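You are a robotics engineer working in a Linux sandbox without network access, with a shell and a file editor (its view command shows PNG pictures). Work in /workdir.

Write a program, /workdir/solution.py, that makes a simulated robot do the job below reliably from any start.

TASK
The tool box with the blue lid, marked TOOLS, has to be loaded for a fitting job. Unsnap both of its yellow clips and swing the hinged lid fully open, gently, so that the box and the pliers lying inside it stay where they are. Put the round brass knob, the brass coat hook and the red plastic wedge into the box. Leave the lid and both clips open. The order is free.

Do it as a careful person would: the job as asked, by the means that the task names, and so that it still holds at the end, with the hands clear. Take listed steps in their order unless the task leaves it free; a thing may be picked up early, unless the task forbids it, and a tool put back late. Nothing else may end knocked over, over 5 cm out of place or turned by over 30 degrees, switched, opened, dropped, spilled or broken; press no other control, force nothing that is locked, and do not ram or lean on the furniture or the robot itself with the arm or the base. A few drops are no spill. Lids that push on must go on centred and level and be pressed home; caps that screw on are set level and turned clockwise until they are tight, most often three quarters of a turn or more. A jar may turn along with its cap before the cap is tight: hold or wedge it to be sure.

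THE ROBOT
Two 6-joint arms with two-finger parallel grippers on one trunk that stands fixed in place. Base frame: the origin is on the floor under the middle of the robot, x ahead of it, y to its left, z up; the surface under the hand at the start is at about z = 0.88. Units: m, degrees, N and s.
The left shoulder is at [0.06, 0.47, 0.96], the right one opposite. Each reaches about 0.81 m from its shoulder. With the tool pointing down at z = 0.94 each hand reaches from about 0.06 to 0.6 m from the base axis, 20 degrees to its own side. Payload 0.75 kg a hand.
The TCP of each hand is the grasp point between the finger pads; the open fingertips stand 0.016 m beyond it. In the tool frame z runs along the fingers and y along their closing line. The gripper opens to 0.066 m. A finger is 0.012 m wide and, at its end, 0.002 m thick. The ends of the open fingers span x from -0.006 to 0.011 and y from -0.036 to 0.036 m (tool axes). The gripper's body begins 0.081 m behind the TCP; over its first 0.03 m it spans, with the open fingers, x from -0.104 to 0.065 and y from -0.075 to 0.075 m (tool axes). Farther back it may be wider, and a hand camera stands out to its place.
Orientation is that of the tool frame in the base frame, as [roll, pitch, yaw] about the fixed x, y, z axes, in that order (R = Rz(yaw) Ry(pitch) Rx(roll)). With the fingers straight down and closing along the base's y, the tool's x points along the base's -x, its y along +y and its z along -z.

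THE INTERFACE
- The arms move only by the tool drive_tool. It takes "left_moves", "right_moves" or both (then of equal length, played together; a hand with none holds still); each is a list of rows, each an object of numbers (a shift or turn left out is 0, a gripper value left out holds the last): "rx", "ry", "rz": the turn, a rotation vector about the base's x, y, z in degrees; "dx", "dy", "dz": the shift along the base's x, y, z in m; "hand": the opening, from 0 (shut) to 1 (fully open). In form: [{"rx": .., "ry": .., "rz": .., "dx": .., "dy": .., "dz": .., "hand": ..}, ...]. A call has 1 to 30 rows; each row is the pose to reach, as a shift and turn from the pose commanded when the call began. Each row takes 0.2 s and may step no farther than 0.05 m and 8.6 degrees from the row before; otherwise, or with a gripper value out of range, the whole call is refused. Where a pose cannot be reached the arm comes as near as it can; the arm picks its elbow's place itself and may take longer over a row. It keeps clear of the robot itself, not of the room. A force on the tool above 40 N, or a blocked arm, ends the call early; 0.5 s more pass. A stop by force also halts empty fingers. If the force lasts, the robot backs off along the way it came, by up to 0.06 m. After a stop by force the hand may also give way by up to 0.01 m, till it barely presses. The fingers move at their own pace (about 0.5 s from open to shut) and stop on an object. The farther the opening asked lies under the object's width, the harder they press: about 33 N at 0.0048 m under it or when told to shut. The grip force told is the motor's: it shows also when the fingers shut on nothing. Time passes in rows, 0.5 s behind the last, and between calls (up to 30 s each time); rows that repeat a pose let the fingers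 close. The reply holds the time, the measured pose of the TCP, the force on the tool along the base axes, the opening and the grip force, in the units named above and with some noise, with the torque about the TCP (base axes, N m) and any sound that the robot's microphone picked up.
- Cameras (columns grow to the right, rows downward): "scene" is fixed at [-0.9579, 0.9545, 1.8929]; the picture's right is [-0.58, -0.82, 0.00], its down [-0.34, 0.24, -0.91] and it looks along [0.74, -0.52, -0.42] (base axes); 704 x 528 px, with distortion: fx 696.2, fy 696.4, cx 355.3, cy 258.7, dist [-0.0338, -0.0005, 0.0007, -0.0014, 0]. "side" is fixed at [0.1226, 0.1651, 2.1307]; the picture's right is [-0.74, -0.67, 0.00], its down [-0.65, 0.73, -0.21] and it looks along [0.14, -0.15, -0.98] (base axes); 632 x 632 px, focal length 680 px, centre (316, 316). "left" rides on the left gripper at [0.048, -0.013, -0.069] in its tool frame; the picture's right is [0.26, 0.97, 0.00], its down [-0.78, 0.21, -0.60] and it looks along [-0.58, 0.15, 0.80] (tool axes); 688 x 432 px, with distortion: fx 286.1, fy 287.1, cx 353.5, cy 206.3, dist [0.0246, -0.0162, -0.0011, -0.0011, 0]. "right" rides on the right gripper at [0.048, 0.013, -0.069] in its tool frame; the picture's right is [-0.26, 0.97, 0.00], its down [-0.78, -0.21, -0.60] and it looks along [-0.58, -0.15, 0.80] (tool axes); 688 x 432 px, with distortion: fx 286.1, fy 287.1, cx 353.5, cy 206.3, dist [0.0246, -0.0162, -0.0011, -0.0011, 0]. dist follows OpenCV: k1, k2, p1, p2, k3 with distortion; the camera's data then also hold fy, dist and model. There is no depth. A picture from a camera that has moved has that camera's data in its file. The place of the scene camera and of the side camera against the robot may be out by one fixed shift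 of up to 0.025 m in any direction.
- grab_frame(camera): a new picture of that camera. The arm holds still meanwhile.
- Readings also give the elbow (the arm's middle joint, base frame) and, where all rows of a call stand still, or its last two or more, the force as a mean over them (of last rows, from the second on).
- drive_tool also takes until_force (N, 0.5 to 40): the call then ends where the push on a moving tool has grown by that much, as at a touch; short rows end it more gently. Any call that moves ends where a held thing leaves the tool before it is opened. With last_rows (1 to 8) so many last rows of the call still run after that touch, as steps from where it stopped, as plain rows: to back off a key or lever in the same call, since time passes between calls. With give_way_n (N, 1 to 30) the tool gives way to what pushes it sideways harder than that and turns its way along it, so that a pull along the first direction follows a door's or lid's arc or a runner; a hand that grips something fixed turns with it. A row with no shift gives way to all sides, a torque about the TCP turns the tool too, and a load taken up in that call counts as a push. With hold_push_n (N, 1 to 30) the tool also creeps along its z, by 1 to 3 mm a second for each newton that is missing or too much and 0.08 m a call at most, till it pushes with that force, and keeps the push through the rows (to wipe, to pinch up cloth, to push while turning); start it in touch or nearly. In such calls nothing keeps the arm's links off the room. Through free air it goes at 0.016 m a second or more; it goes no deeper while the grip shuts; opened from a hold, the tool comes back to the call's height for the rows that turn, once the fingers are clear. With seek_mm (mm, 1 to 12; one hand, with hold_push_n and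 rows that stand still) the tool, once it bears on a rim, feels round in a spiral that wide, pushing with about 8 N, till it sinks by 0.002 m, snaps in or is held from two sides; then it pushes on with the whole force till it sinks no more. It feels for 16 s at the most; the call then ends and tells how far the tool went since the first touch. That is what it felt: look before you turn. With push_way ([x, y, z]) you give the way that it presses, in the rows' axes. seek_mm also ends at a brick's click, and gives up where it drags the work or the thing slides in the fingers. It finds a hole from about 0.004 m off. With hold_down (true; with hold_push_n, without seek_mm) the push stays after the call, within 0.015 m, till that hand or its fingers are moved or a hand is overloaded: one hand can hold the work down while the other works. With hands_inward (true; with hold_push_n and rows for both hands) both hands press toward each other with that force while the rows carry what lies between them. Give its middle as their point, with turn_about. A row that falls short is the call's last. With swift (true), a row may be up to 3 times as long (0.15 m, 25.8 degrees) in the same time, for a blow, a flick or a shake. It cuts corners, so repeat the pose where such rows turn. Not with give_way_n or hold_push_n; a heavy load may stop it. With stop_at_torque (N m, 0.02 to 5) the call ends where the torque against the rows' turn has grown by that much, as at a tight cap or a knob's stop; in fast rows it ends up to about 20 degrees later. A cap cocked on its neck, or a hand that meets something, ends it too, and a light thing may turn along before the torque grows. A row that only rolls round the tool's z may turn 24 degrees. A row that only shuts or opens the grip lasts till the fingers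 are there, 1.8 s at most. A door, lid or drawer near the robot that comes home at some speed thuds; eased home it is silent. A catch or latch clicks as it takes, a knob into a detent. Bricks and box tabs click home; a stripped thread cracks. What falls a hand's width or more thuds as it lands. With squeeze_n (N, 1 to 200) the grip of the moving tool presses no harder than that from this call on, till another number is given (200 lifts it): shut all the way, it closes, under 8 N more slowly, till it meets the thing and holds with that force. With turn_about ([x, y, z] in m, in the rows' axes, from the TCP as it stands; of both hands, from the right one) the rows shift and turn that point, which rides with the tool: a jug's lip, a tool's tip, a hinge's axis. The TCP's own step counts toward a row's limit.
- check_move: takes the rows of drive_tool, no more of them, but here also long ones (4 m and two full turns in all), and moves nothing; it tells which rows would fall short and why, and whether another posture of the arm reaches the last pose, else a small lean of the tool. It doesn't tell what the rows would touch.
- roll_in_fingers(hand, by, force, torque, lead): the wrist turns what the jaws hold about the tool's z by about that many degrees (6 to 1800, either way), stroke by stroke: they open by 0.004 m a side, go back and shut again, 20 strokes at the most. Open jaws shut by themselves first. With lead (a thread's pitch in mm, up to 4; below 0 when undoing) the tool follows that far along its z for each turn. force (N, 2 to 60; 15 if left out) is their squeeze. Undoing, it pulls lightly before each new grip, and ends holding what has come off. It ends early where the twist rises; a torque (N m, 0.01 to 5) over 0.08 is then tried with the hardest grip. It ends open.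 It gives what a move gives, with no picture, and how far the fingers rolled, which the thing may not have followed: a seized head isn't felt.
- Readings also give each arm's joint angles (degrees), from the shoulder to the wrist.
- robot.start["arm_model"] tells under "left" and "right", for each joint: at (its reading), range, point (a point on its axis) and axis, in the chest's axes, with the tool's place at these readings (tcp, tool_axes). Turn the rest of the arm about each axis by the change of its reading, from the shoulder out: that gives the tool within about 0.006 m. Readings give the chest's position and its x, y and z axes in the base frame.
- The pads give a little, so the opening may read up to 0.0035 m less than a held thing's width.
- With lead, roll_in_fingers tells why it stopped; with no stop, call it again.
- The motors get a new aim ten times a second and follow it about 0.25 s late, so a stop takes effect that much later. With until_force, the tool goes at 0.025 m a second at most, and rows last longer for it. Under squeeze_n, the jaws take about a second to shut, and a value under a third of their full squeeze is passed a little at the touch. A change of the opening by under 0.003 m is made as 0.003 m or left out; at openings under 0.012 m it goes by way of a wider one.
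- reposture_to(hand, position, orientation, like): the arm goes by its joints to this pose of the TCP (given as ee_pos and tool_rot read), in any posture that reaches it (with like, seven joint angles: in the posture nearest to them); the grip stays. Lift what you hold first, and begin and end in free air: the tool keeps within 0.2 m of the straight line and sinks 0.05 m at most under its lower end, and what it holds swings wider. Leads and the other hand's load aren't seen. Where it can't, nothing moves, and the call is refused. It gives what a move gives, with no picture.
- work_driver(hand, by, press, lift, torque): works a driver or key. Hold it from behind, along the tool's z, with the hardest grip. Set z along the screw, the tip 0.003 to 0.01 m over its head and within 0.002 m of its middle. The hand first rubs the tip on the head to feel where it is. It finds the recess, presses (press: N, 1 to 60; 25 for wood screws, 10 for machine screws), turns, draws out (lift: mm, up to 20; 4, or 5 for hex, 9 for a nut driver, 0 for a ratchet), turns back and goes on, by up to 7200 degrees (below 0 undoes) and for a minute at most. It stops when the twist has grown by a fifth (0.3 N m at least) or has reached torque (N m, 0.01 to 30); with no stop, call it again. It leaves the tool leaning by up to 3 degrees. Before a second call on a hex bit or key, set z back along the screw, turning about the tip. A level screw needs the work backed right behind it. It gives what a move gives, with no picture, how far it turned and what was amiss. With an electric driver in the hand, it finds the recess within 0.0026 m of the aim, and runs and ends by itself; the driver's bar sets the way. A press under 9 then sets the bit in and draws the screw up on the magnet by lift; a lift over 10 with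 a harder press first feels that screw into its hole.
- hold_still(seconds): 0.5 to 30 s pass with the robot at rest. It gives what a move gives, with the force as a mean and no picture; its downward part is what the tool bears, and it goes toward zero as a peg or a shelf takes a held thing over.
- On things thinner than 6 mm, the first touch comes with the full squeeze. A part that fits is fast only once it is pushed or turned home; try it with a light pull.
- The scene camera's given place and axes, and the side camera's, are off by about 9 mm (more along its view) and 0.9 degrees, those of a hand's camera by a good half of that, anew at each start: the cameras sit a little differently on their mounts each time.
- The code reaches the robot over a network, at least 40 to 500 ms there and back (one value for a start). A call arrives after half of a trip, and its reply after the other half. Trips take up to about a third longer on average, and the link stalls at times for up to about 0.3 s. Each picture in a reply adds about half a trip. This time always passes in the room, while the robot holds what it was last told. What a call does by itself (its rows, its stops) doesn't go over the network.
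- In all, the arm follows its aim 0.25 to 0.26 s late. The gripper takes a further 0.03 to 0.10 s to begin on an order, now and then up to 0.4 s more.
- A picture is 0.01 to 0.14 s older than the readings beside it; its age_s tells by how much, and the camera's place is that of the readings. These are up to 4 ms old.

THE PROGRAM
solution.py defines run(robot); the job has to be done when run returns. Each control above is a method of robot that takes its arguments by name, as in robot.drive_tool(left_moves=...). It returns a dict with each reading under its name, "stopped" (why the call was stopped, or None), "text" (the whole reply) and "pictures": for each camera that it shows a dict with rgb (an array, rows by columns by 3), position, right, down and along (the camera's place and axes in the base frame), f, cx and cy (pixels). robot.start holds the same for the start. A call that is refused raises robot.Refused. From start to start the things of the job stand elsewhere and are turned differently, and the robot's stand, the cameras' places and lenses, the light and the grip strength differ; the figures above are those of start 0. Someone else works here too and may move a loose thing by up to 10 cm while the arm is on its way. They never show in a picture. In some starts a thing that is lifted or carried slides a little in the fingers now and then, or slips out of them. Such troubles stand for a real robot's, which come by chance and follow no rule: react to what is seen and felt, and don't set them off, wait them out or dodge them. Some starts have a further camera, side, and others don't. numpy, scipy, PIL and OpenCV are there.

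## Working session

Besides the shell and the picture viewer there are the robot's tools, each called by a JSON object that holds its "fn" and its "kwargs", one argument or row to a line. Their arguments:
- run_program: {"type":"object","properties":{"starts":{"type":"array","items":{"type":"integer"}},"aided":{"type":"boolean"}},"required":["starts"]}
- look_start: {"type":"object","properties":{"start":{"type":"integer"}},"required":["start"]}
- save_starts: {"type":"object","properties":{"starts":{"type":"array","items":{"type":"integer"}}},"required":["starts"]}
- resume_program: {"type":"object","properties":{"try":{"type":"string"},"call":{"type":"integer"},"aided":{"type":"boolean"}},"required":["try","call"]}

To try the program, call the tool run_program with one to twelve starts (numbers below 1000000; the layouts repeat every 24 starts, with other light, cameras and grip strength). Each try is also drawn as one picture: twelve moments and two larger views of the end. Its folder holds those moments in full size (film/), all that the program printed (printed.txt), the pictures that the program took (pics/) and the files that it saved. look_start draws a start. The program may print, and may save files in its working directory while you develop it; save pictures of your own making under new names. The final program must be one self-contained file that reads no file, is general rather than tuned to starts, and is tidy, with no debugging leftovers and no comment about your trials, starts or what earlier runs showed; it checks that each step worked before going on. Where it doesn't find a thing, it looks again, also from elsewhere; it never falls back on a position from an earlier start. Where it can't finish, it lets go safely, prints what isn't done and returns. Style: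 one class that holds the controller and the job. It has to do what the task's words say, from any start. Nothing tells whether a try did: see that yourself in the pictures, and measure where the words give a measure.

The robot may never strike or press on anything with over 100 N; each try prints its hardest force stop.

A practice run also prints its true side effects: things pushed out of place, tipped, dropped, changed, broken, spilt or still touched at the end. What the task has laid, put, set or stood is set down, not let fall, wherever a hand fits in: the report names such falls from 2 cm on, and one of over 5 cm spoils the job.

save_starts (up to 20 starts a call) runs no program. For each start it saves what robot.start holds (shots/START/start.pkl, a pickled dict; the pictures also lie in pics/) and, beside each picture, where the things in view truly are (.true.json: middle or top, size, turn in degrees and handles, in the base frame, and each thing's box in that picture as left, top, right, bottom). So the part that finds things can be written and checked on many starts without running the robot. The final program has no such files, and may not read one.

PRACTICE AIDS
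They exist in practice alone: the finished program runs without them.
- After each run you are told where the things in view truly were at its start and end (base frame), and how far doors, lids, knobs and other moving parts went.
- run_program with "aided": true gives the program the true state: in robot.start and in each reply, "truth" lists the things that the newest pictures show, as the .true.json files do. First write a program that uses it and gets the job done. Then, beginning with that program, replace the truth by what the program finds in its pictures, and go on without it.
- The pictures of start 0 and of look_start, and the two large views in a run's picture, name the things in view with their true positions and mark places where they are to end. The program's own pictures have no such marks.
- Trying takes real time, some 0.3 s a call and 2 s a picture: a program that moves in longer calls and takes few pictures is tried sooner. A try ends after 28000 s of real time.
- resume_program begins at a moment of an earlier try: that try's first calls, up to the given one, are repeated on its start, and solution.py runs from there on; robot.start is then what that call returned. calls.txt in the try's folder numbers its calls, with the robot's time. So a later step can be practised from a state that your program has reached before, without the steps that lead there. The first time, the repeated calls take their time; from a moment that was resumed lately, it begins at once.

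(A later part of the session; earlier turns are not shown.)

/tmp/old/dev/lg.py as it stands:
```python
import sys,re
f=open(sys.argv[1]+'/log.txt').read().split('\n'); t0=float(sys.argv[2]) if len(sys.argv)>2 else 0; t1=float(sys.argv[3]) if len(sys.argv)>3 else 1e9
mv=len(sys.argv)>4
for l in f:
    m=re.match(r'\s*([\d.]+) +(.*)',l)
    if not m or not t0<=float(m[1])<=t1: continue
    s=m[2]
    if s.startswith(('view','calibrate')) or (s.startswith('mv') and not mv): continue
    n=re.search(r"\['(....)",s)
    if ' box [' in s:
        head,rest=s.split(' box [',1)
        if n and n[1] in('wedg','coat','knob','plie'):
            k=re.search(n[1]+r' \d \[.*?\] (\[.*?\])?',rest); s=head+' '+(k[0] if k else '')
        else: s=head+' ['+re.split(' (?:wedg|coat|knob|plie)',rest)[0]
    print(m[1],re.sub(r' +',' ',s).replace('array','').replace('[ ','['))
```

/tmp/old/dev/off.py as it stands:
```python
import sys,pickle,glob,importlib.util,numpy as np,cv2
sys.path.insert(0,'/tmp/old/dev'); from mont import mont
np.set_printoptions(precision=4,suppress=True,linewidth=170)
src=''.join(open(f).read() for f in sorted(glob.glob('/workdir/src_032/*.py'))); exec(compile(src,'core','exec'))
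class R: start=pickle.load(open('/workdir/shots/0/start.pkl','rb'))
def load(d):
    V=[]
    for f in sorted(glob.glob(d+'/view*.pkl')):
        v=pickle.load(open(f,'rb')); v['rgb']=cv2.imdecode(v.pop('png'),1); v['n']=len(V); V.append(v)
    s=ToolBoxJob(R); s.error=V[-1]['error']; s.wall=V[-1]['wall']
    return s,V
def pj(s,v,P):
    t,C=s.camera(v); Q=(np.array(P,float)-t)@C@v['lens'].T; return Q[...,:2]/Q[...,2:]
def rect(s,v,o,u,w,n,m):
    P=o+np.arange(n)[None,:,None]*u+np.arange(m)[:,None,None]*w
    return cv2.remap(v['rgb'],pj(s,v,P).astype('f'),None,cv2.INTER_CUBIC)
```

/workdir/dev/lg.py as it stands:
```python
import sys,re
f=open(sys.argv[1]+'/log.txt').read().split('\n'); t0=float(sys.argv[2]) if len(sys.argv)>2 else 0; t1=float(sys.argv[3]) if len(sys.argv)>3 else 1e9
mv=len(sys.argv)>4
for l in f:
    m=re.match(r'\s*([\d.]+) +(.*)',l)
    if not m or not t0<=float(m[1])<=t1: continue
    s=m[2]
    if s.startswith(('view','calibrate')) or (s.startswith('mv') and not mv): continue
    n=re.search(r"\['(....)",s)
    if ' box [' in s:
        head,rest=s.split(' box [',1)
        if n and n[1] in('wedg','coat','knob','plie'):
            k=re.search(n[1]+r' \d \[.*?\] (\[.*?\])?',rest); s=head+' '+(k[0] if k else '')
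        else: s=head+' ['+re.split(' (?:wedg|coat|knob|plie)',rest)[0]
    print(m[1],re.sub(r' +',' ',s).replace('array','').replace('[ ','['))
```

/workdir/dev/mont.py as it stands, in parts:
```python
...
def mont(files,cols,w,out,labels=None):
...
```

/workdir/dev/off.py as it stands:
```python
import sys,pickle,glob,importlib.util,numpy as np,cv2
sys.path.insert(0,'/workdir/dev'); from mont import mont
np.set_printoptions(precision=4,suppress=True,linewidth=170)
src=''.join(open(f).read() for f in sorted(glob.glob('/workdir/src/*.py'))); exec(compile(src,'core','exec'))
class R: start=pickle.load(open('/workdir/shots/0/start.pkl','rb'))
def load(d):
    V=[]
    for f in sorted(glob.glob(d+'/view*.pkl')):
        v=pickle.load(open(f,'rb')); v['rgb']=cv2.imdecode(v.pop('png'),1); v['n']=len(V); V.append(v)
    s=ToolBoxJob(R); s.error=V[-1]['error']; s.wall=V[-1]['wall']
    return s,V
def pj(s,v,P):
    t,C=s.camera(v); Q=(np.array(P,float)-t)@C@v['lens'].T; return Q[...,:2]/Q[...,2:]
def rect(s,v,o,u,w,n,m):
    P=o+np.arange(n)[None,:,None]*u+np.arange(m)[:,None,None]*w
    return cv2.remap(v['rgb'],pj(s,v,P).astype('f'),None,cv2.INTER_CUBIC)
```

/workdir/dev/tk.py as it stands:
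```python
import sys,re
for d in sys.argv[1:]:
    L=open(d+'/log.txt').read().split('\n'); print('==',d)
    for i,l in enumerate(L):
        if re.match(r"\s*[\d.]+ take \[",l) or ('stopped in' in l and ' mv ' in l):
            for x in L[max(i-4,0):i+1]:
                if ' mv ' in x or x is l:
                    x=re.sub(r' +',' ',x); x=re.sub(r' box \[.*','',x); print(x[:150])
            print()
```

{"fn": "run_program", "kwargs": {
  "starts": [972,979,994,971],
  "aided": true
}}

```text
start 972: the program ran to its end; ended at 283 s after 158 calls; force stops 0; side effects: none; picture: runs/035_start972/film.png
truly, at the start (base frame, m): tool box left latch middle [0.291, -0.004, 1.006], turned to 0.0 degrees (shut 0.0, open 90.0); tool box right latch middle [0.291, -0.244, 1.006], turned to 0.0 degrees (shut 0.0, open 90.0); tool box lid middle [0.408, -0.124, 1.048], turned to -0.0 degrees (shut 0.0, open 100.0); cabinet knob middle [0.31, -0.404, 0.892], turned -6.0 degrees; tool box middle [0.41, -0.124, 0.96], turned -90.0 degrees; coat hook middle [0.422, 0.301, 0.887], turned 81.0 degrees; levelling wedge middle [0.396, -0.486, 0.887], turned 26.0 degrees; screw cup middle [0.37, 0.436, 0.92], turned -90.0 degrees; parts cup middle [0.37, -0.61, 0.92], turned -90.0 degrees; medium door bumper middle [0.619, 0.316, 1.26], turned -100.0 degrees; small wire connector drawer middle [0.667, 0.428, 1.202], slid to 0.0 (shut 0.0, open 0.111); large angle bracket drawer middle [0.667, -0.432, 1.1], slid to 0.0 (shut 0.0, open 0.111); tiny wire connector drawer middle [0.667, 0.524, 1.202], slid to 0.0 (shut 0.0, open 0.111); small metric fluted dowel drawer middle [0.667, 0.428, 1.1], slid to 0.0 (shut 0.0, open 0.111); small metric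 wire connector drawer middle [0.667, -0.528, 1.1], slid to 0.0 (shut 0.0, open 0.111); tiny metric fluted dowel drawer middle [0.667, 0.524, 1.1], slid to 0.0 (shut 0.0, open 0.111)
truly, at the end (base frame, m): tool box left latch middle [0.289, 0.003, 1.0], turned to 90.0 degrees (shut 0.0, open 90.0); tool box right latch middle [0.288, -0.25, 1.0], turned to 90.0 degrees (shut 0.0, open 90.0); tool box lid middle [0.537, -0.124, 1.143], turned to 99.4 degrees (shut 0.0, open 100.0); cabinet knob middle [0.388, 0.001, 0.897], turned 19.0 degrees; tool box middle [0.407, -0.124, 0.96], turned -90.0 degrees; coat hook middle [0.449, -0.004, 0.892], turned 69.0 degrees; levelling wedge middle [0.368, -0.245, 0.892], turned 109.0 degrees; pliers middle [0.4, -0.125, 0.893], turned -90.0 degrees; screw cup middle [0.37, 0.436, 0.92], turned -90.0 degrees; parts cup middle [0.37, -0.61, 0.92], turned -90.0 degrees; large angle bracket drawer middle [0.667, -0.432, 1.1], slid to 0.0 (shut 0.0, open 0.111); small metric wire connector drawer middle [0.667, -0.528, 1.1], slid to 0.0 (shut 0.0, open 0.111); medium door bumper middle [0.619, 0.316, 1.26], turned -100.0 degrees; small wire connector drawer middle [0.667, 0.428, 1.202], slid to 0.0 (shut 0.0, open 0.111); tiny wire connector drawer middle [0.667, 0.524, 1.202], slid to 0.0 (shut 0.0, open 0.111); small metric fluted dowel drawer middle [0.667, 0.428, 1.1], slid to 0.0 (shut 0.0, open 0.111)
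truly, parts that move: tool box left latch turns from 0 (shut) to 90 (open) degrees: 0 at the start, 0 to 90 on the way, 90 at the end; tool box right latch turns from 0 (shut) to 90 (open) degrees: 0 at the start, 0 to 90 on the way, 90 at the end; tool box lid turns from 0 (shut) to 100 (open) degrees: -0 at the start, -0 to 99.4 on the way, 99.4 at the end; small wire connector drawer slides from 0 (shut) to 111 (open) mm: 0 at the start, 0 to 0 on the way, 0 at the end; large angle bracket drawer slides from 0 (shut) to 111 (open) mm: 0 at the start, 0 to 0 on the way, 0 at the end; tiny wire connector drawer slides from 0 (shut) to 111 (open) mm: 0 at the start, 0 to 0 on the way, 0 at the end; small metric fluted dowel drawer slides from 0 (shut) to 111 (open) mm: 0 at the start, 0 to 0 on the way, 0 at the end; small metric wire connector drawer slides from 0 (shut) to 111 (open) mm: 0 at the start, 0 to 0 on the way, 0 at the end
The box is open and loaded.

start 979: the program ran to its end; ended at 472 s after 222 calls; force stops 0; side effects: none; picture: runs/035_start979/film.png
truly, at the start (base frame, m): tool box left latch middle [0.341, -0.003, 1.006], turned to 0.0 degrees (shut 0.0, open 90.0); tool box right latch middle [0.341, -0.243, 1.006], turned to 0.0 degrees (shut 0.0, open 90.0); tool box lid middle [0.458, -0.123, 1.048], turned to -0.0 degrees (shut 0.0, open 100.0); cabinet knob middle [0.35, -0.401, 0.892], turned -140.0 degrees; tool box middle [0.46, -0.123, 0.96], turned -90.0 degrees; coat hook middle [0.451, 0.165, 0.887], turned -173.0 degrees; levelling wedge middle [0.487, -0.467, 0.887], turned -132.0 degrees; screw cup middle [0.42, 0.437, 0.92], turned -90.0 degrees; parts cup middle [0.42, -0.61, 0.92],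 turned -90.0 degrees; small wire connector drawer middle [0.717, 0.428, 1.202], slid to 0.0 (shut 0.0, open 0.111); small metric fluted dowel drawer middle [0.717, 0.428, 1.1], slid to 0.0 (shut 0.0, open 0.111); tiny wire connector drawer middle [0.717, 0.524, 1.202], slid to 0.0 (shut 0.0, open 0.111); large angle bracket drawer middle [0.717, -0.432, 1.1], slid to 0.0 (shut 0.0, open 0.111); tiny metric fluted dowel drawer middle [0.717, 0.524, 1.1], slid to 0.0 (shut 0.0, open 0.111); small metric wire connector drawer middle [0.717, -0.528, 1.1], slid to 0.0 (shut 0.0, open 0.111); small door bumper drawer middle [0.717, 0.428, 1.268], slid to -0.0 (shut 0.0, open 0.111)
truly, at the end (base frame, m): tool box left latch middle [0.34, 0.0, 1.0], turned to 90.0 degrees (shut 0.0, open 90.0); tool box right latch middle [0.343, -0.253, 1.0], turned to 90.0 degrees (shut 0.0, open 90.0); tool box lid middle [0.59, -0.124, 1.143], turned to 100.0 degrees (shut 0.0, open 100.0); cabinet knob middle [0.437, -0.248, 0.897], turned 17.0 degrees; tool box middle [0.46, -0.125, 0.96], turned -89.0 degrees; coat hook middle [0.457, 0.009, 0.892], turned -93.0 degrees; levelling wedge middle [0.501, -0.247, 0.892], turned 60.0 degrees; pliers middle [0.452, -0.126, 0.893], turned -89.0 degrees; screw cup middle [0.42, 0.437, 0.92], turned -90.0 degrees; parts cup middle [0.42, -0.61, 0.92], turned -90.0 degrees; large angle bracket drawer middle [0.717, -0.432, 1.1], slid to 0.0 (shut 0.0, open 0.111); small metric wire connector drawer middle [0.717, -0.528, 1.1], slid to 0.0 (shut 0.0, open 0.111); small wire connector drawer middle [0.717, 0.428, 1.202], slid to 0.0 (shut 0.0, open 0.111); tiny wire connector drawer middle [0.717, 0.524, 1.202], slid to 0.0 (shut 0.0, open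 0.111); small metric fluted dowel drawer middle [0.717, 0.428, 1.1], slid to 0.0 (shut 0.0, open 0.111); tiny metric fluted dowel drawer middle [0.717, 0.524, 1.1], slid to 0.0 (shut 0.0, open 0.111)
truly, parts that move: tool box left latch turns from 0 (shut) to 90 (open) degrees: 0 at the start, 0 to 90 on the way, 90 at the end; tool box right latch turns from 0 (shut) to 90 (open) degrees: 0 at the start, 0 to 90 on the way, 90 at the end; tool box lid turns from 0 (shut) to 100 (open) degrees: -0 at the start, -0 to 100 on the way, 100 at the end; small wire connector drawer slides from 0 (shut) to 111 (open) mm: 0 at the start, 0 to 0 on the way, 0 at the end; small metric fluted dowel drawer slides from 0 (shut) to 111 (open) mm: 0 at the start, 0 to 0 on the way, 0 at the end; tiny wire connector drawer slides from 0 (shut) to 111 (open) mm: 0 at the start, 0 to 0 on the way, 0 at the end; large angle bracket drawer slides from 0 (shut) to 111 (open) mm: 0 at the start, 0 to 0 on the way, 0 at the end; tiny metric fluted dowel drawer slides from 0 (shut) to 111 (open) mm: 0 at the start, 0 to 0 on the way, 0 at the end
The box is open and loaded.

start 994: the program ran to its end; ended at 386 s after 175 calls; force stops 0; side effects: none; picture: runs/035_start994/film.png
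truly, at the start (base frame, m): tool box left latch middle [0.386, -0.08, 1.006], turned to 0.0 degrees (shut 0.0, open 90.0); tool box right latch middle [0.386, -0.32, 1.006], turned to 0.0 degrees (shut 0.0, open 90.0); tool box lid middle [0.503, -0.2, 1.048], turned to -0.0 degrees (shut 0.0, open 100.0); cabinet knob middle [0.441, -0.534, 0.892], turned -91.0 degrees; tool box middle [0.505, -0.2, 0.96], turned -90.0 degrees; coat hook middle [0.351, 0.111, 0.887], turned 25.0 degrees; levelling wedge middle [0.592, -0.609, 0.887], turned 78.0 degrees; screw cup middle [0.465, 0.36, 0.92], turned -90.0 degrees; parts cup middle [0.42, -0.76, 0.92], turned -90.0 degrees; large shelf pin middle [0.665, -0.346, 1.324], turned 97.0 degrees; small angle bracket drawer middle [0.717, -0.486, 1.1], slid to 0.0 (shut 0.0, open 0.111); tiny wire connector drawer middle [0.717, 0.374, 1.202], slid to 0.0 (shut 0.0, open 0.111); tiny metric fluted dowel drawer middle [0.717, 0.374, 1.1], slid to 0.0 (shut 0.0, open 0.111); small metric wall anchor drawer middle [0.717, -0.486, 1.034], slid to -0.0 (shut 0.0, open 0.111); large angle bracket drawer middle [0.717, -0.582, 1.1], slid to 0.0 (shut 0.0, open 0.111); large inch fluted dowel drawer middle [0.717, -0.344, 1.202], slid to -0.0 (shut 0.0, open 0.111)
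truly, at the end (base frame, m): tool box left latch middle [0.386, -0.074, 1.0], turned to 90.0 degrees (shut 0.0, open 90.0); tool box right latch middle [0.385, -0.326, 1.0], turned to 90.0 degrees (shut 0.0, open 90.0); tool box lid middle [0.617, -0.2, 1.146], turned to 90.4 degrees (shut 0.0, open 100.0); cabinet knob middle [0.554, -0.25, 0.897], turned -107.0 degrees; tool box middle [0.504, -0.2, 0.96], turned -90.0 degrees; coat hook middle [0.503, -0.063, 0.892], turned 90.0 degrees; levelling wedge middle [0.543, -0.321, 0.892], turned 61.0 degrees; screw cup middle [0.465, 0.36, 0.92], turned -90.0 degrees; parts cup middle [0.42, -0.76, 0.92], turned -90.0 degrees; large shelf pin middle [0.665, -0.346, 1.324], turned 97.0 degrees; small angle bracket drawer middle [0.717, -0.486, 1.1], slid to 0.0 (shut 0.0, open 0.111); small metric wall anchor drawer middle [0.717, -0.486, 1.034], slid to -0.0 (shut 0.0, open 0.111); large angle bracket drawer middle [0.717, -0.582, 1.1], slid to 0.0 (shut 0.0, open 0.111); tiny wire connector drawer middle [0.717, 0.374, 1.202], slid to 0.0 (shut 0.0, open 0.111); tiny metric fluted dowel drawer middle [0.717, 0.374, 1.1], slid to 0.0 (shut 0.0, open 0.111); large inch fluted dowel drawer middle [0.717, -0.344, 1.202], slid to -0.0 (shut 0.0, open 0.111)
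truly, parts that move: tool box left latch turns from 0 (shut) to 90 (open) degrees: 0 at the start, 0 to 90 on the way, 90 at the end; tool box right latch turns from 0 (shut) to 90 (open) degrees: 0 at the start, 0 to 90 on the way, 90 at the end; tool box lid turns from 0 (shut) to 100 (open) degrees: -0 at the start, -0 to 90.5 on the way, 90.4 at the end; small angle bracket drawer slides from 0 (shut) to 111 (open) mm: 0 at the start, 0 to 0 on the way, 0 at the end; tiny wire connector drawer slides from 0 (shut) to 111 (open) mm: 0 at the start, 0 to 0 on the way, 0 at the end; tiny metric fluted dowel drawer slides from 0 (shut) to 111 (open) mm: 0 at the start, 0 to 0 on the way, 0 at the end; small metric wall anchor drawer slides from 0 (shut) to 111 (open) mm: -0 at the start, -0 to -0 on the way, -0 at the end; large angle bracket drawer slides from 0 (shut) to 111 (open) mm: 0 at the start, 0 to 0 on the way, 0 at the end
The box is open and loaded.

start 971: the program ran to its end; ended at 467 s after 254 calls; force stops 1, the hardest at 48 N; side effects: none; picture: runs/035_start971/film.png
truly, at the start (base frame, m): tool box left latch middle [0.291, 0.021, 1.006], turned to 0.0 degrees (shut 0.0, open 90.0); tool box right latch middle [0.291, -0.219, 1.006], turned to 0.0 degrees (shut 0.0, open 90.0); tool box lid middle [0.408, -0.099, 1.048], turned to -0.0 degrees (shut 0.0, open 100.0); cabinet knob middle [0.281, -0.378, 0.892], turned -134.0 degrees; tool box middle [0.41, -0.099, 0.96], turned -90.0 degrees; coat hook middle [0.323, 0.25, 0.887], turned 140.0 degrees; levelling wedge middle [0.338, -0.505, 0.887], turned 7.0 degrees; screw cup middle [0.37, 0.461, 0.92], turned -90.0 degrees; parts cup middle [0.37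, -0.61, 0.92], turned -90.0 degrees; large angle bracket middle [0.635, -0.415, 1.102], turned 9.0 degrees; large angle bracket middle [0.633, -0.451, 1.102], turned -172.0 degrees; small wire connector drawer middle [0.667, 0.428, 1.202], slid to 0.0 (shut 0.0, open 0.111); small metric fluted dowel drawer middle [0.667, 0.428, 1.1], slid to 0.0 (shut 0.0, open 0.111); tiny wire connector drawer middle [0.667, 0.524, 1.202], slid to 0.0 (shut 0.0, open 0.111); large angle bracket drawer middle [0.667, -0.432, 1.1], slid to 0.0 (shut 0.0, open 0.111); tiny metric fluted dowel drawer middle [0.667, 0.524, 1.1], slid to 0.0 (shut 0.0, open 0.111)
truly, at the end (base frame, m): tool box left latch middle [0.289, 0.025, 1.0], turned to 90.0 degrees (shut 0.0, open 90.0); tool box right latch middle [0.291, -0.227, 1.0], turned to 90.0 degrees (shut 0.0, open 90.0); tool box lid middle [0.539, -0.099, 1.143], turned to 100.0 degrees (shut 0.0, open 100.0); cabinet knob middle [0.413, -0.227, 0.897], turned 86.0 degrees; tool box middle [0.409, -0.1, 0.96], turned -90.0 degrees; coat hook middle [0.358, 0.06, 0.892], turned -154.0 degrees; levelling wedge middle [0.433, 0.034, 0.892], turned 29.0 degrees; pliers middle [0.401, -0.101, 0.893], turned -90.0 degrees; screw cup middle [0.37, 0.461, 0.92], turned -90.0 degrees; parts cup middle [0.37, -0.61, 0.92], turned -90.0 degrees; large angle bracket middle [0.635, -0.415, 1.102], turned 9.0 degrees; large angle bracket middle [0.633, -0.451, 1.102], turned -172.0 degrees; large angle bracket drawer middle [0.667, -0.432, 1.1], slid to 0.0 (shut 0.0, open 0.111); small metric wire connector drawer middle [0.667, -0.528, 1.1], slid to 0.0 (shut 0.0, open 0.111); large metric shelf pin middle [0.618, -0.425, 0.959], turned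 95.0 degrees; small wire connector drawer middle [0.667, 0.428, 1.202], slid to 0.0 (shut 0.0, open 0.111)
truly, parts that move: tool box left latch turns from 0 (shut) to 90 (open) degrees: 0 at the start, 0 to 90 on the way, 90 at the end; tool box right latch turns from 0 (shut) to 90 (open) degrees: 0 at the start, 0 to 90 on the way, 90 at the end; tool box lid turns from 0 (shut) to 100 (open) degrees: -0 at the start, -0 to 100 on the way, 100 at the end; small wire connector drawer slides from 0 (shut) to 111 (open) mm: 0 at the start, 0 to 0 on the way, 0 at the end; small metric fluted dowel drawer slides from 0 (shut) to 111 (open) mm: 0 at the start, 0 to 0 on the way, 0 at the end; tiny wire connector drawer slides from 0 (shut) to 111 (open) mm: 0 at the start, 0 to 0 on the way, 0 at the end; large angle bracket drawer slides from 0 (shut) to 111 (open) mm: 0 at the start, 0 to 0 on the way, 0 at the end; tiny metric fluted dowel drawer slides from 0 (shut) to 111 (open) mm: 0 at the start, 0 to 0 on the way, 0 at the end
Trying again, as a move was stopped in row 7 (left hand): the held thing left the tool; the commanded pose is now the measured one.
Trying again, as the coat hook is no longer where it was.
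Trouble with the coat hook: the coat hook was not found.
The box is open and loaded.
```

```bash
cd /workdir && python3 dev/tk.py runs/035_start9{72,79,94,71}
```

```text
== runs/035_start972
 172.6 mv l take [0.4172 0.289 0.8973] err [-0.9 0.5 0.9] F [1.0, -1.8, 5.9] w 0.0661 q [-29, 16, 101, 5, 65, 68] 
 173.8 mv l take [0.4175 0.29 0.8922] err [-0.7 1.4 4.8] F [4.8, -3.3, 19.8] w 0.0661 q [-29, 16, 102, 5, 64, 68] 
 175.1 mv l take [0.4174 0.2898 0.8923] err [-0.8 1.2 2.1] F [1.1, -0.6, 4.7] w 0.0661 q [-29, 16, 102, 5, 64, 68] 
 176.7 mv l take [0.4179 0.2894 0.8922] err [-0.3 0.8 2. ] F [-1.5, 1.7, -0.1] w 0.0459 q [-29, 16, 102, 5, 64, 68] 
 176.7 take ['coat hook']

 217.0 mv r take [ 0.3795 -0.4926 0.8973] err [0.1 0.7 0. ] F [2.3, 0.8, 6.6] w 0.0661 q [-1, 7, 115, -5, 67, -25] 
 218.4 mv r take [ 0.3797 -0.4926 0.8897] err [0.2 0.8 1.4] F [6.0, 1.2, 16.5] w 0.0661 q [-1, 7, 115, -5, 66, -25] 
 219.2 mv r take [ 0.3798 -0.4926 0.8896] err [0.3 0.8 1.9] F [7.1, 1.4, 17.6] w 0.0661 q [-1, 8, 115, -5, 66, -25] 
 220.8 mv r take [ 0.3779 -0.4893 0.8895] err [-1.6 4.1 1.8] F [0.7, 4.6, 15.8] w 0.0412 q [-1, 7, 116, -4, 66, -25] 
 220.8 take ['wedge']

 258.9 mv r take [ 0.301 -0.4109 0.9099] err [-0.3 1.6 0.8] F [1.5, -1.5, 7.8] w 0.0661 q [-2, -11, 136, 23, 61, -110] 
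 260.1 mv r take [ 0.3012 -0.4105 0.9089] err [-0.1 2. -0.2] F [-0.9, -3.3, 8.7] w 0.0165 q [-2, -11, 136, 23, 60, -111] 
 260.1 take ['knob']

== runs/035_start979
 187.4 mv l take [0.4546 0.2001 0.9411] err [-1.9 -1.2 0.7] F [8.1, -2.7, -5.2] w 0.0 q [-21, 19, 95, -39, 60, 89] 
 189.9 mv l take [0.4534 0.1753 0.915 ] err [-1.4 -2.1 11.4] F [2.2, 0.7, 6.6] w 0.0 q [-24, 22, 96, -41, 54, 90] 
 191.4 mv l take [0.4534 0.1742 0.907 ] err [-1.5 -3.2 12.4] F [2.7, 0.6, 6.9] w 0.0 q [-24, 23, 96, -42, 54, 91] 
 193.2 mv l take [0.4535 0.175 0.9083] err [-1.4 -2.4 3.4] F [-1.5, -0.3, -8.6] w 0.0 q [-24, 23, 96, -41, 54, 90] 
 193.2 take ['coat hook']

 227.3 mv l take [0.4562 0.2024 0.9401] err [ 1.7 1.2 -0.3] F [-15.3, 5.8, -1.2] w 0.0 q [-21, 19, 95, -38, 60, 89] 
 229.8 mv l take [0.4549 0.1773 0.9053] err [0.2 0.3 1.8] F [-6.7, 6.2, 8.3] w 0.0 q [-24, 23, 95, -41, 54, 90] 
 231.3 mv l take [0.4579 0.1748 0.9042] err [ 3.1 -2.2 9.6] F [1.4, 2.9, 15.7] w 0.0 q [-24, 23, 96, -42, 53, 91] 
 233.2 mv l take [0.457 0.1753 0.9051] err [ 2.3 -1.7 3. ] F [-2.9, 1.8, -0.4] w 0.0 q [-24, 23, 95, -41, 54, 90] 
 233.2 take ['coat hook']

 283.1 mv l take [0.3268 0.1275 0.8969] err [-1.6 2.5 1.3] F [-0.7, -2.8, 6.9] w 0.0661 q [-70, 16, 114, 59, 52, -112] 
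 284.6 mv l take [0.327 0.1274 0.8966] err [-1.5 2.4 10.1] F [-8.9, 3.5, 20.3] w 0.0661 q [-70, 16, 114, 60, 52, -113] 
 286.2 mv l take [0.3271 0.1263 0.8975] err [-1.4 1.3 2.9] F [-1.7, 7.6, -3.4] w 0.0661 q [-70, 16, 114, 59, 52, -112] 
 287.8 mv l take [0.3272 0.1258 0.898 ] err [-1.3 0.9 3.4] F [-0.2, 2.5, -0.3] w 0.0457 q [-70, 16, 114, 59, 52, -112] 
 287.8 take ['coat hook']

 332.4 mv r take [0.332 0.1694 0.8981] err [-1.3 1.6 3.2] F [-8.5, -36.2, 1.5] w 0.0661 q [77, 61, 34, -46, 59, 68] 
 334.1 mv r take [0.3323 0.1701 0.8975] err [-0.9 2.3 11.6] F [1.3, 23.9, 14.0] w 0.0659 q [77, 62, 34, -47, 59, 69] 
 336.0 mv r take [0.3321 0.1693 0.8979] err [-1.2 1.5 2.4] F [-4.0, -18.4, -4.1] w 0.0659 q [77, 61, 33, -46, 59, 68] 
 337.6 mv r take [0.3334 0.1686 0.8978] err [0.1 0.8 2.3] F [7.0, 29.8, 1.0] w 0.0457 q [77, 61, 33, -46, 59, 68] 
 337.6 take ['coat hook']

 390.2 mv r take [ 0.4903 -0.4602 0.8984] err [-1.2 -1.6 1.5] F [3.8, -1.3, 5.8] w 0.0657 q [0, 18, 98, 4, 61, 130] 
 391.5 mv r take [ 0.4911 -0.4602 0.8954] err [-0.4 -1.6 7.5] F [8.0, -1.6, 18.9] w 0.0661 q [0, 18, 98, 4, 61, 129] 
 393.2 mv r take [ 0.4921 -0.4599 0.8965] err [ 0.6 -1.3 3.1] F [-7.1, 0.8, -4.2] w 0.0657 q [0, 18, 98, 4, 61, 129] 
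 394.8 mv r take [ 0.4929 -0.4603 0.8977] err [ 1.4 -1.7 4.3] F [-9.3, -0.3, 0.5] w 0.0409 q [0, 18, 97, 4, 61, 129] 
 394.8 take ['wedge']

 442.3 mv r take [ 0.3471 -0.4022 0.9098] err [-0.2 -1.1 1. ] F [3.0, -0.6, 7.2] w 0.0659 q [7, -5, 127, 12, 57, 96] 
 443.6 mv r take [ 0.3463 -0.4017 0.9083] err [-1. -0.6 -0.5] F [-3.3, -0.7, 4.5] w 0.0148 q [7, -5, 127, 12, 57, 96] 
 443.6 take ['knob']

== runs/035_start994
 211.2 mv r take [0.3407 0.1049 0.8969] err [1.2 0.4 0.4] F [-8.8, -24.5, 0.2] w 0.0659 q [71, 47, 54, -30, 56, -122] 
 213.0 mv r take [0.342 0.105 0.8955] err [2.4 0.5 7.9] F [0.2, 7.0, 12.7] w 0.0659 q [71, 47, 55, -31, 56, -121] 
 215.1 mv r take [0.3402 0.1061 0.8961] err [0.6 1.6 2.6] F [-5.0, -17.0, -3.5] w 0.0659 q [71, 47, 54, -30, 56, -122] 
 216.8 mv r take [0.34 0.1066 0.8963] err [0.4 2.1 2.8] F [-3.7, -10.8, 0.0] w 0.0456 q [71, 47, 54, -29, 56, -122] 
 216.8 take ['coat hook']

 269.0 mv r take [ 0.5599 -0.6218 0.9451] err [-0.2 -1.2 -0.7] F [-0.9, 1.7, 3.2] w 0.0 q [-20, 18, 94, 13, 41, 155] 
 271.4 mv r take [ 0.5812 -0.62 0.91 ] err [0.7 0.3 3.1] F [-15.5, 3.9, 4.0] w 0.0 q [-19, 23, 92, 14, 36, 154] 
 273.5 mv r take [ 0.5839 -0.621 0.9093] err [ 3.4 -0.6 11.4] F [2.8, -1.1, 14.4] w 0.0 q [-19, 24, 92, 14, 34, 153] 
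 275.4 mv r take [ 0.5827 -0.6206 0.9101] err [ 2.2 -0.3 2.9] F [-6.1, 1.5, -4.4] w 0.0 q [-19, 23, 92, 13, 35, 154] 
 275.4 take ['wedge']

 310.0 mv r take [ 0.5251 -0.5892 0.9003] err [0.8 0.1 3.8] F [3.4, -1.3, 13.2] w 0.0659 q [-14, 28, 80, 0, 71, -90] 
 311.4 mv r take [ 0.5254 -0.5893 0.9001] err [ 1.1 -0. 12.6] F [7.4, -1.7, 24.4] w 0.0659 q [-14, 28, 81, 0, 71, -90] 
 313.4 mv r take [ 0.5264 -0.5894 0.9027] err [ 2.2 -0.1 4.6] F [-13.8, 3.1, -4.1] w 0.0657 q [-14, 28, 80, 0, 71, -90] 
 315.2 mv r take [ 0.5268 -0.589 0.9031] err [2.6 0.3 5. ] F [-8.5, 1.0, 0.4] w 0.0409 q [-14, 28, 80, 0, 71, -90] 
 315.2 take ['wedge']

 361.9 mv r take [ 0.4419 -0.5312 0.9084] err [-0.2 0.8 -0.7] F [2.8, -1.5, 7.3] w 0.0659 q [-22, 12, 108, 28, 64, -107] 
 363.3 mv r take [ 0.4429 -0.5287 0.9104] err [0.8 3.3 1.4] F [-0.4, -0.9, 10.4] w 0.0135 q [-22, 12, 108, 29, 64, -107] 
 363.3 take ['knob']

== runs/035_start971
 164.4 mv l take [0.3326 0.2394 0.8964] err [ 1.2 0.2 -0.1] F [3.7, -2.4, 14.3] w 0.0659 q [-40, 5, 117, 0, 53, -1] 
 165.8 mv l take [0.3329 0.239 0.8964] err [ 1.6 -0.1 9. ] F [-0.2, 3.4, 32.0] w 0.0656 q [-40, 5, 117, 0, 52, 0] 
 167.4 mv l take [0.3338 0.2386 0.8974] err [ 2.5 -0.5 3. ] F [1.7, -0.3, -0.2] w 0.0659 q [-40, 5, 117, 0, 52, -1] 
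 168.9 mv l take [0.3336 0.2383 0.8977] err [ 2.3 -0.9 3.3] F [-3.0, 2.3, 1.0] w 0.0456 q [-40, 5, 117, 0, 53, -1] 
 168.9 take ['coat hook']

 170.3 mv l put_in [0.3291 0.2413 0.9382] err [ 0.8 -0.4 -3.1] F [0.3, 1.3, -9.6] w 0.0456 q [-40, 0, 114, 0, 61, -1] 
 174.6 mv l put_in [0.3824 0.0041 1.1013] err [-2.7 -1.9 -0.2] F [-11.0, 22.4, -13.9] w 0.0456 q [-62, 27, 49, 19, 79, 26] 
 175.3 mv l put_in [0.3851 0.0061 1.1016] err [0.1 0.1 0.1] F [-13.0, 22.8, -13.3] w 0.0456 q [-62, 27, 48, 19, 80, 26] 
 177.9 mv l put_in [0.4134 0.012 1.0106] err [0. 0. 0.] F [-6.1, 8.3, -3.8] w 0.0 q [-57, 47, 28, 15, 97, 35] ['heard: thud', 'stopped in row 7 (left 

 213.7 mv l take [0.4649 0.3521 0.941 ] err [ 1.8 -1.2 0.5] F [1.7, -2.3, 5.7] w 0.0659 q [-18, 7, 106, 4, 52, -14] 
 214.4 mv l take [0.4641 0.3529 0.9396] err [ 1. -0.4 -0.8] F [3.1, -0.8, 5.3] w 0.0659 q [-18, 7, 106, 4, 52, -14] 
 214.4 take ['coat hook'] RAISED RuntimeError('the coat hook is no longer where it was')

 394.4 mv r take [ 0.3046 -0.5099 0.9126] err [-0.2 -0.7 -0.3] F [-0.3, 0.9, 9.1] w 0.0659 q [-19, -30, 153, 25, 32, -44] 
 395.9 mv r take [ 0.3136 -0.5099 0.8994] err [-0.3 -1.6 2. ] F [-12.9, -3.1, 23.2] w 0.0656 q [-19, -25, 154, 29, 26, -49] 
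 397.3 mv r take [ 0.3145 -0.5097 0.8997] err [0. 0. 0.] F [-3.9, -4.7, 6.5] w 0.0659 q [-19, -26, 154, 30, 26, -51] ['stops so far: 1, the hardest at

 395.9 mv r take [ 0.3136 -0.5099 0.8994] err [-0.3 -1.6 2. ] F [-12.9, -3.1, 23.2] w 0.0656 q [-19, -25, 154, 29, 26, -49] 
 397.3 mv r take [ 0.3145 -0.5097 0.8997] err [0. 0. 0.] F [-3.9, -4.7, 6.5] w 0.0659 q [-19, -26, 154, 30, 26, -51] ['stops so far: 1, the hardest at
 398.2 mv r take [ 0.3143 -0.5096 0.8994] err [ 0.4 -1.3 1.7] F [-20.2, 0.1, 8.1] w 0.0656 q [-18, -25, 154, 28, 26, -47] ['stops so far: 1, the harde
 399.7 mv r take [ 0.3153 -0.5074 0.8993] err [1.4 0.9 1.6] F [-12.1, 3.8, 7.3] w 0.041 q [-18, -25, 153, 28, 27, -47] ['stops so far: 1, the hardest 
 399.7 take ['wedge']

 439.9 mv r take [ 0.2751 -0.3802 0.9089] err [-0.6 -0.1 0.1] F [1.6, -1.1, 7.7] w 0.0659 q [15, -19, 141, 11, 54, 115] ['stops so far: 1, the hardest
 441.1 mv r take [ 0.275 -0.3799 0.9084] err [-0.7 0.2 -0.4] F [0.8, -2.0, 8.7] w 0.0151 q [15, -19, 141, 11, 54, 115] ['stops so far: 1, the hardest 
 441.1 take ['knob']
```

```bash
cd /workdir && python3 dev/lg.py runs/035_start971 176 380 | cut -c1-170; grep -n "view\|locate\|recognise" runs/035_start971/log.txt | awk '$2>176 && $2<380' | grep view | awk '{printf "%s:%s%s ",$2,$4,$5}'; cat dev/mont.py
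```

```text
177.9 put_in ['coat hook'] RAISED RuntimeError('a move was stopped in row 7 (left hand): the held thing left the tool; the commanded pose is now the measured one')
181.7 let_go [] [0.409 -0.103 0. ] [0, -3, 0] ang [89, 89, 100] [90.0, 90.0, 100.0]
185.1 MOVED coat hook [0.323, 0.25, 0.887] [0.358, 0.06, 0.892] tilt 0
192.5 find_box [] True [0.4065 -0.1033 -0.0039]
192.5 inspect_box [] [0.407 -0.103 -0.004] [-2, -3, 0] ang [89, 89, 100] [90.0, 90.0, 100.0]
199.8 recognise ['coat hook'] 0 ('coat hook', 0, 0.85, 918) 
199.8 locate ['coat hook'] coat 0 [0.469 0.35 ] [111, 290, -32]
199.8 landing ['coat hook'] price 1.72 left hold 0.13 tilt -15 w 0.045 [0.445 0.021 0.912] 4.0s
199.8 landing ['coat hook'] price 1.67 left hold 0.13 tilt -15 w 0.045 [0.444 0.021 0.912] 4.2s
214.4 track ['left', 'coat hook'] False ('coat hook', 0, -0.99, 2630) [0.407 -0.103 -0.004] [-2, -3, 0] ang [89, 89, 100] [90.0, 90.0, 100.0]
214.4 take ['coat hook'] RAISED RuntimeError('the coat hook is no longer where it was')
214.4 put_in ['coat hook'] RAISED RuntimeError('the coat hook is no longer where it was')
217.2 let_go [] [0.407 -0.103 -0.004] [-2, -3, 0] ang [89, 89, 100] [90.0, 90.0, 100.0]
229.2 find_box [] True [0.406 -0.1043 -0.0105]
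229.2 inspect_box [] [0.406 -0.104 -0.01 ] [-3, -4, -1] ang [89, 89, 100] [90.0, 90.0, 100.0]
235.9 recognise ['coat hook'] 1 ('coat hook', 0, 0.01, 1) 
237.9 recognise ['coat hook'] 3 ('coat hook', 0, 0.0, 0) 
241.5 recognise ['coat hook'] 3 ('coat hook', 0, 0.0, 0) 
248.7 recognise ['coat hook'] 1 ('coat hook', 0, 0.67, 137) 
254.4 recognise ['coat hook'] 2 ('coat hook', 0, 0.0, 0) 
260.4 recognise ['coat hook'] 2 ('coat hook', 0, 0.0, 0) 
264.0 recognise ['coat hook'] 3 ('coat hook', 0, 0.89, 83) 
272.8 recognise ['coat hook'] 3 ('coat hook', 0, 0.0, 0) 
275.9 recognise ['coat hook'] 3 ('coat hook', 2, 0.0, 0) 
282.4 recognise ['coat hook'] 3 ('knob', 1, -0.42, 1162) 
285.1 recognise ['coat hook'] 3 ('coat hook', 0, 0.0, 0) 
290.8 recognise ['coat hook'] 0 ('coat hook', 0, 0.0, 0) 
293.0 recognise ['coat hook'] 2 ('coat hook', 0, 0.0, 0) 
296.5 recognise ['coat hook'] 3 ('coat hook', 0, 0.41, 3) 
300.9 recognise ['coat hook'] 2 ('coat hook', 0, 0.5, 2) 
304.3 recognise ['coat hook'] 0 ('coat hook', 0, 0.5, 2) 
307.9 recognise ['coat hook'] 0 ('coat hook', 0, 0.5, 2) 
309.8 recognise ['coat hook'] 1 ('coat hook', 0, 0.75, 891) 
315.2 recognise ['coat hook'] 2 ('coat hook', 1, 0.11, 46) 
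324.8 recognise ['coat hook'] 2 ('coat hook', 0, 0.65, 71) 
326.9 recognise ['coat hook'] 1 ('coat hook', 0, 0.95, 922) 
332.5 recognise ['coat hook'] 2 ('coat hook', 0, 0.6, 408) 
335.0 recognise ['coat hook'] 0 ('coat hook', 0, 0.6, 408) 
336.8 recognise ['coat hook'] 3 ('coat hook', 2, 0.41, 993) 
340.1 recognise ['coat hook'] 0 ('coat hook', 2, 0.41, 993) 
343.0 recognise ['coat hook'] 2 ('coat hook', 0, 0.0, 0) 
345.4 recognise ['coat hook'] 1 ('coat hook', 0, 0.77, 42) 
348.1 recognise ['coat hook'] 0 ('coat hook', 0, 0.77, 42) 
350.0 recognise ['coat hook'] 0 ('coat hook', 0, 0.77, 42) 
352.0 recognise ['coat hook'] 0 ('coat hook', 0, 0.77, 42) 
354.0 recognise ['coat hook'] 1 ('knob', 1, -0.7, 572) 
354.0 locate ['coat hook'] RAISED RuntimeError('the coat hook was not found')
354.0 stow ['coat hook'] RAISED RuntimeError('the coat hook was not found')
357.2 let_go [] [0.406 -0.104 -0.01 ] [-3, -4, -1] ang [89, 89, 100] [90.0, 90.0, 100.0]
362.7 recognise ['coat hook'] 1 ('coat hook', 0, 0.86, 317) 
370.8 recognise ['coat hook'] 0 ('coat hook', 0, 0.79, 926) 
370.8 locate ['coat hook'] coat 0 [0.362 0.05 ] [4, -10, 2]
370.8 stow ['coat hook'] coat 0 [0.362 0.05 ] [4, -10, 2]
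376.7 recognise ['wedge'] 0 ('wedge', 0, 0.95, 8965) 
376.7 locate ['wedge'] wedg 0 [0.332 -0.506] [-6, -1, -1]
376.7 landing ['wedge'] price 1.78 right hold 0.65 tilt -30 w 0.042 [0.424 0.021 0.915] 5.5s
376.7 landing ['wedge'] price 1.79 right hold 0.65 tilt -30 w 0.042 [0.424 0.021 0.915] 6.6s
185.1:32l 192.5:33r 199.8:34l 214.4:35l 221.4:36l 229.2:37r 235.9:38l 237.9:39l 241.5:40l 248.7:41r 254.4:42l 260.4:43r 264.0:44r 272.8:45l 275.9:46l 282.4:47r 285.1:48r 290.8:49l 293.0:50l 296.5:51l 300.9:52l 304.3:53l 307.9:54l 309.8:55l 315.2:56l 324.8:57r 326.9:58r 332.5:59r 335.0:60r 336.8:61r 340.1:62r 343.0:63r 345.4:64r 348.1:65r 350.0:66r 352.0:67r 354.0:68r 362.7:69r 370.8:70l 376.7:71r import sys,cv2,numpy as np
def mont(files,cols,w,out,labels=None):
    ims=[]
    for i,f in enumerate(files):
        im=cv2.imread(f) if isinstance(f,str) else f
        h=int(round(im.shape[0]*w/im.shape[1]))
        im=cv2.resize(im,(w,h),interpolation=cv2.INTER_AREA if w<im.shape[1] else cv2.INTER_CUBIC)
        lab=labels[i] if labels else (f[-28:] if isinstance(f,str) else str(i))
        cv2.putText(im,str(lab),(3,14),0,0.45,(0,255,0),1)
        ims.append(im)
    H=max(i.shape[0] for i in ims)
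    ims=[np.pad(i,((0,H-i.shape[0]),(0,0),(0,0))) for i in ims]
    while len(ims)%cols: ims.append(np.zeros_like(ims[0]))
    cv2.imwrite(out,np.vstack([np.hstack(ims[i:i+cols]) for i in range(0,len(ims),cols)]))
if __name__=='__main__':
    mont(sys.argv[4:],int(sys.argv[2]),int(sys.argv[3]),sys.argv[1])
```

```bash
cd /workdir/dev && python3 - <<'E'
from off import *
s,V=load('../runs/035_start971')
ns=[34,38,39,40,41,42,55,56,57,58,69,70]
mont([V[n]['rgb'][...,::-1].copy() for n in ns],3,460,'../m.png',ns)
E
```

```text
(no output)
```

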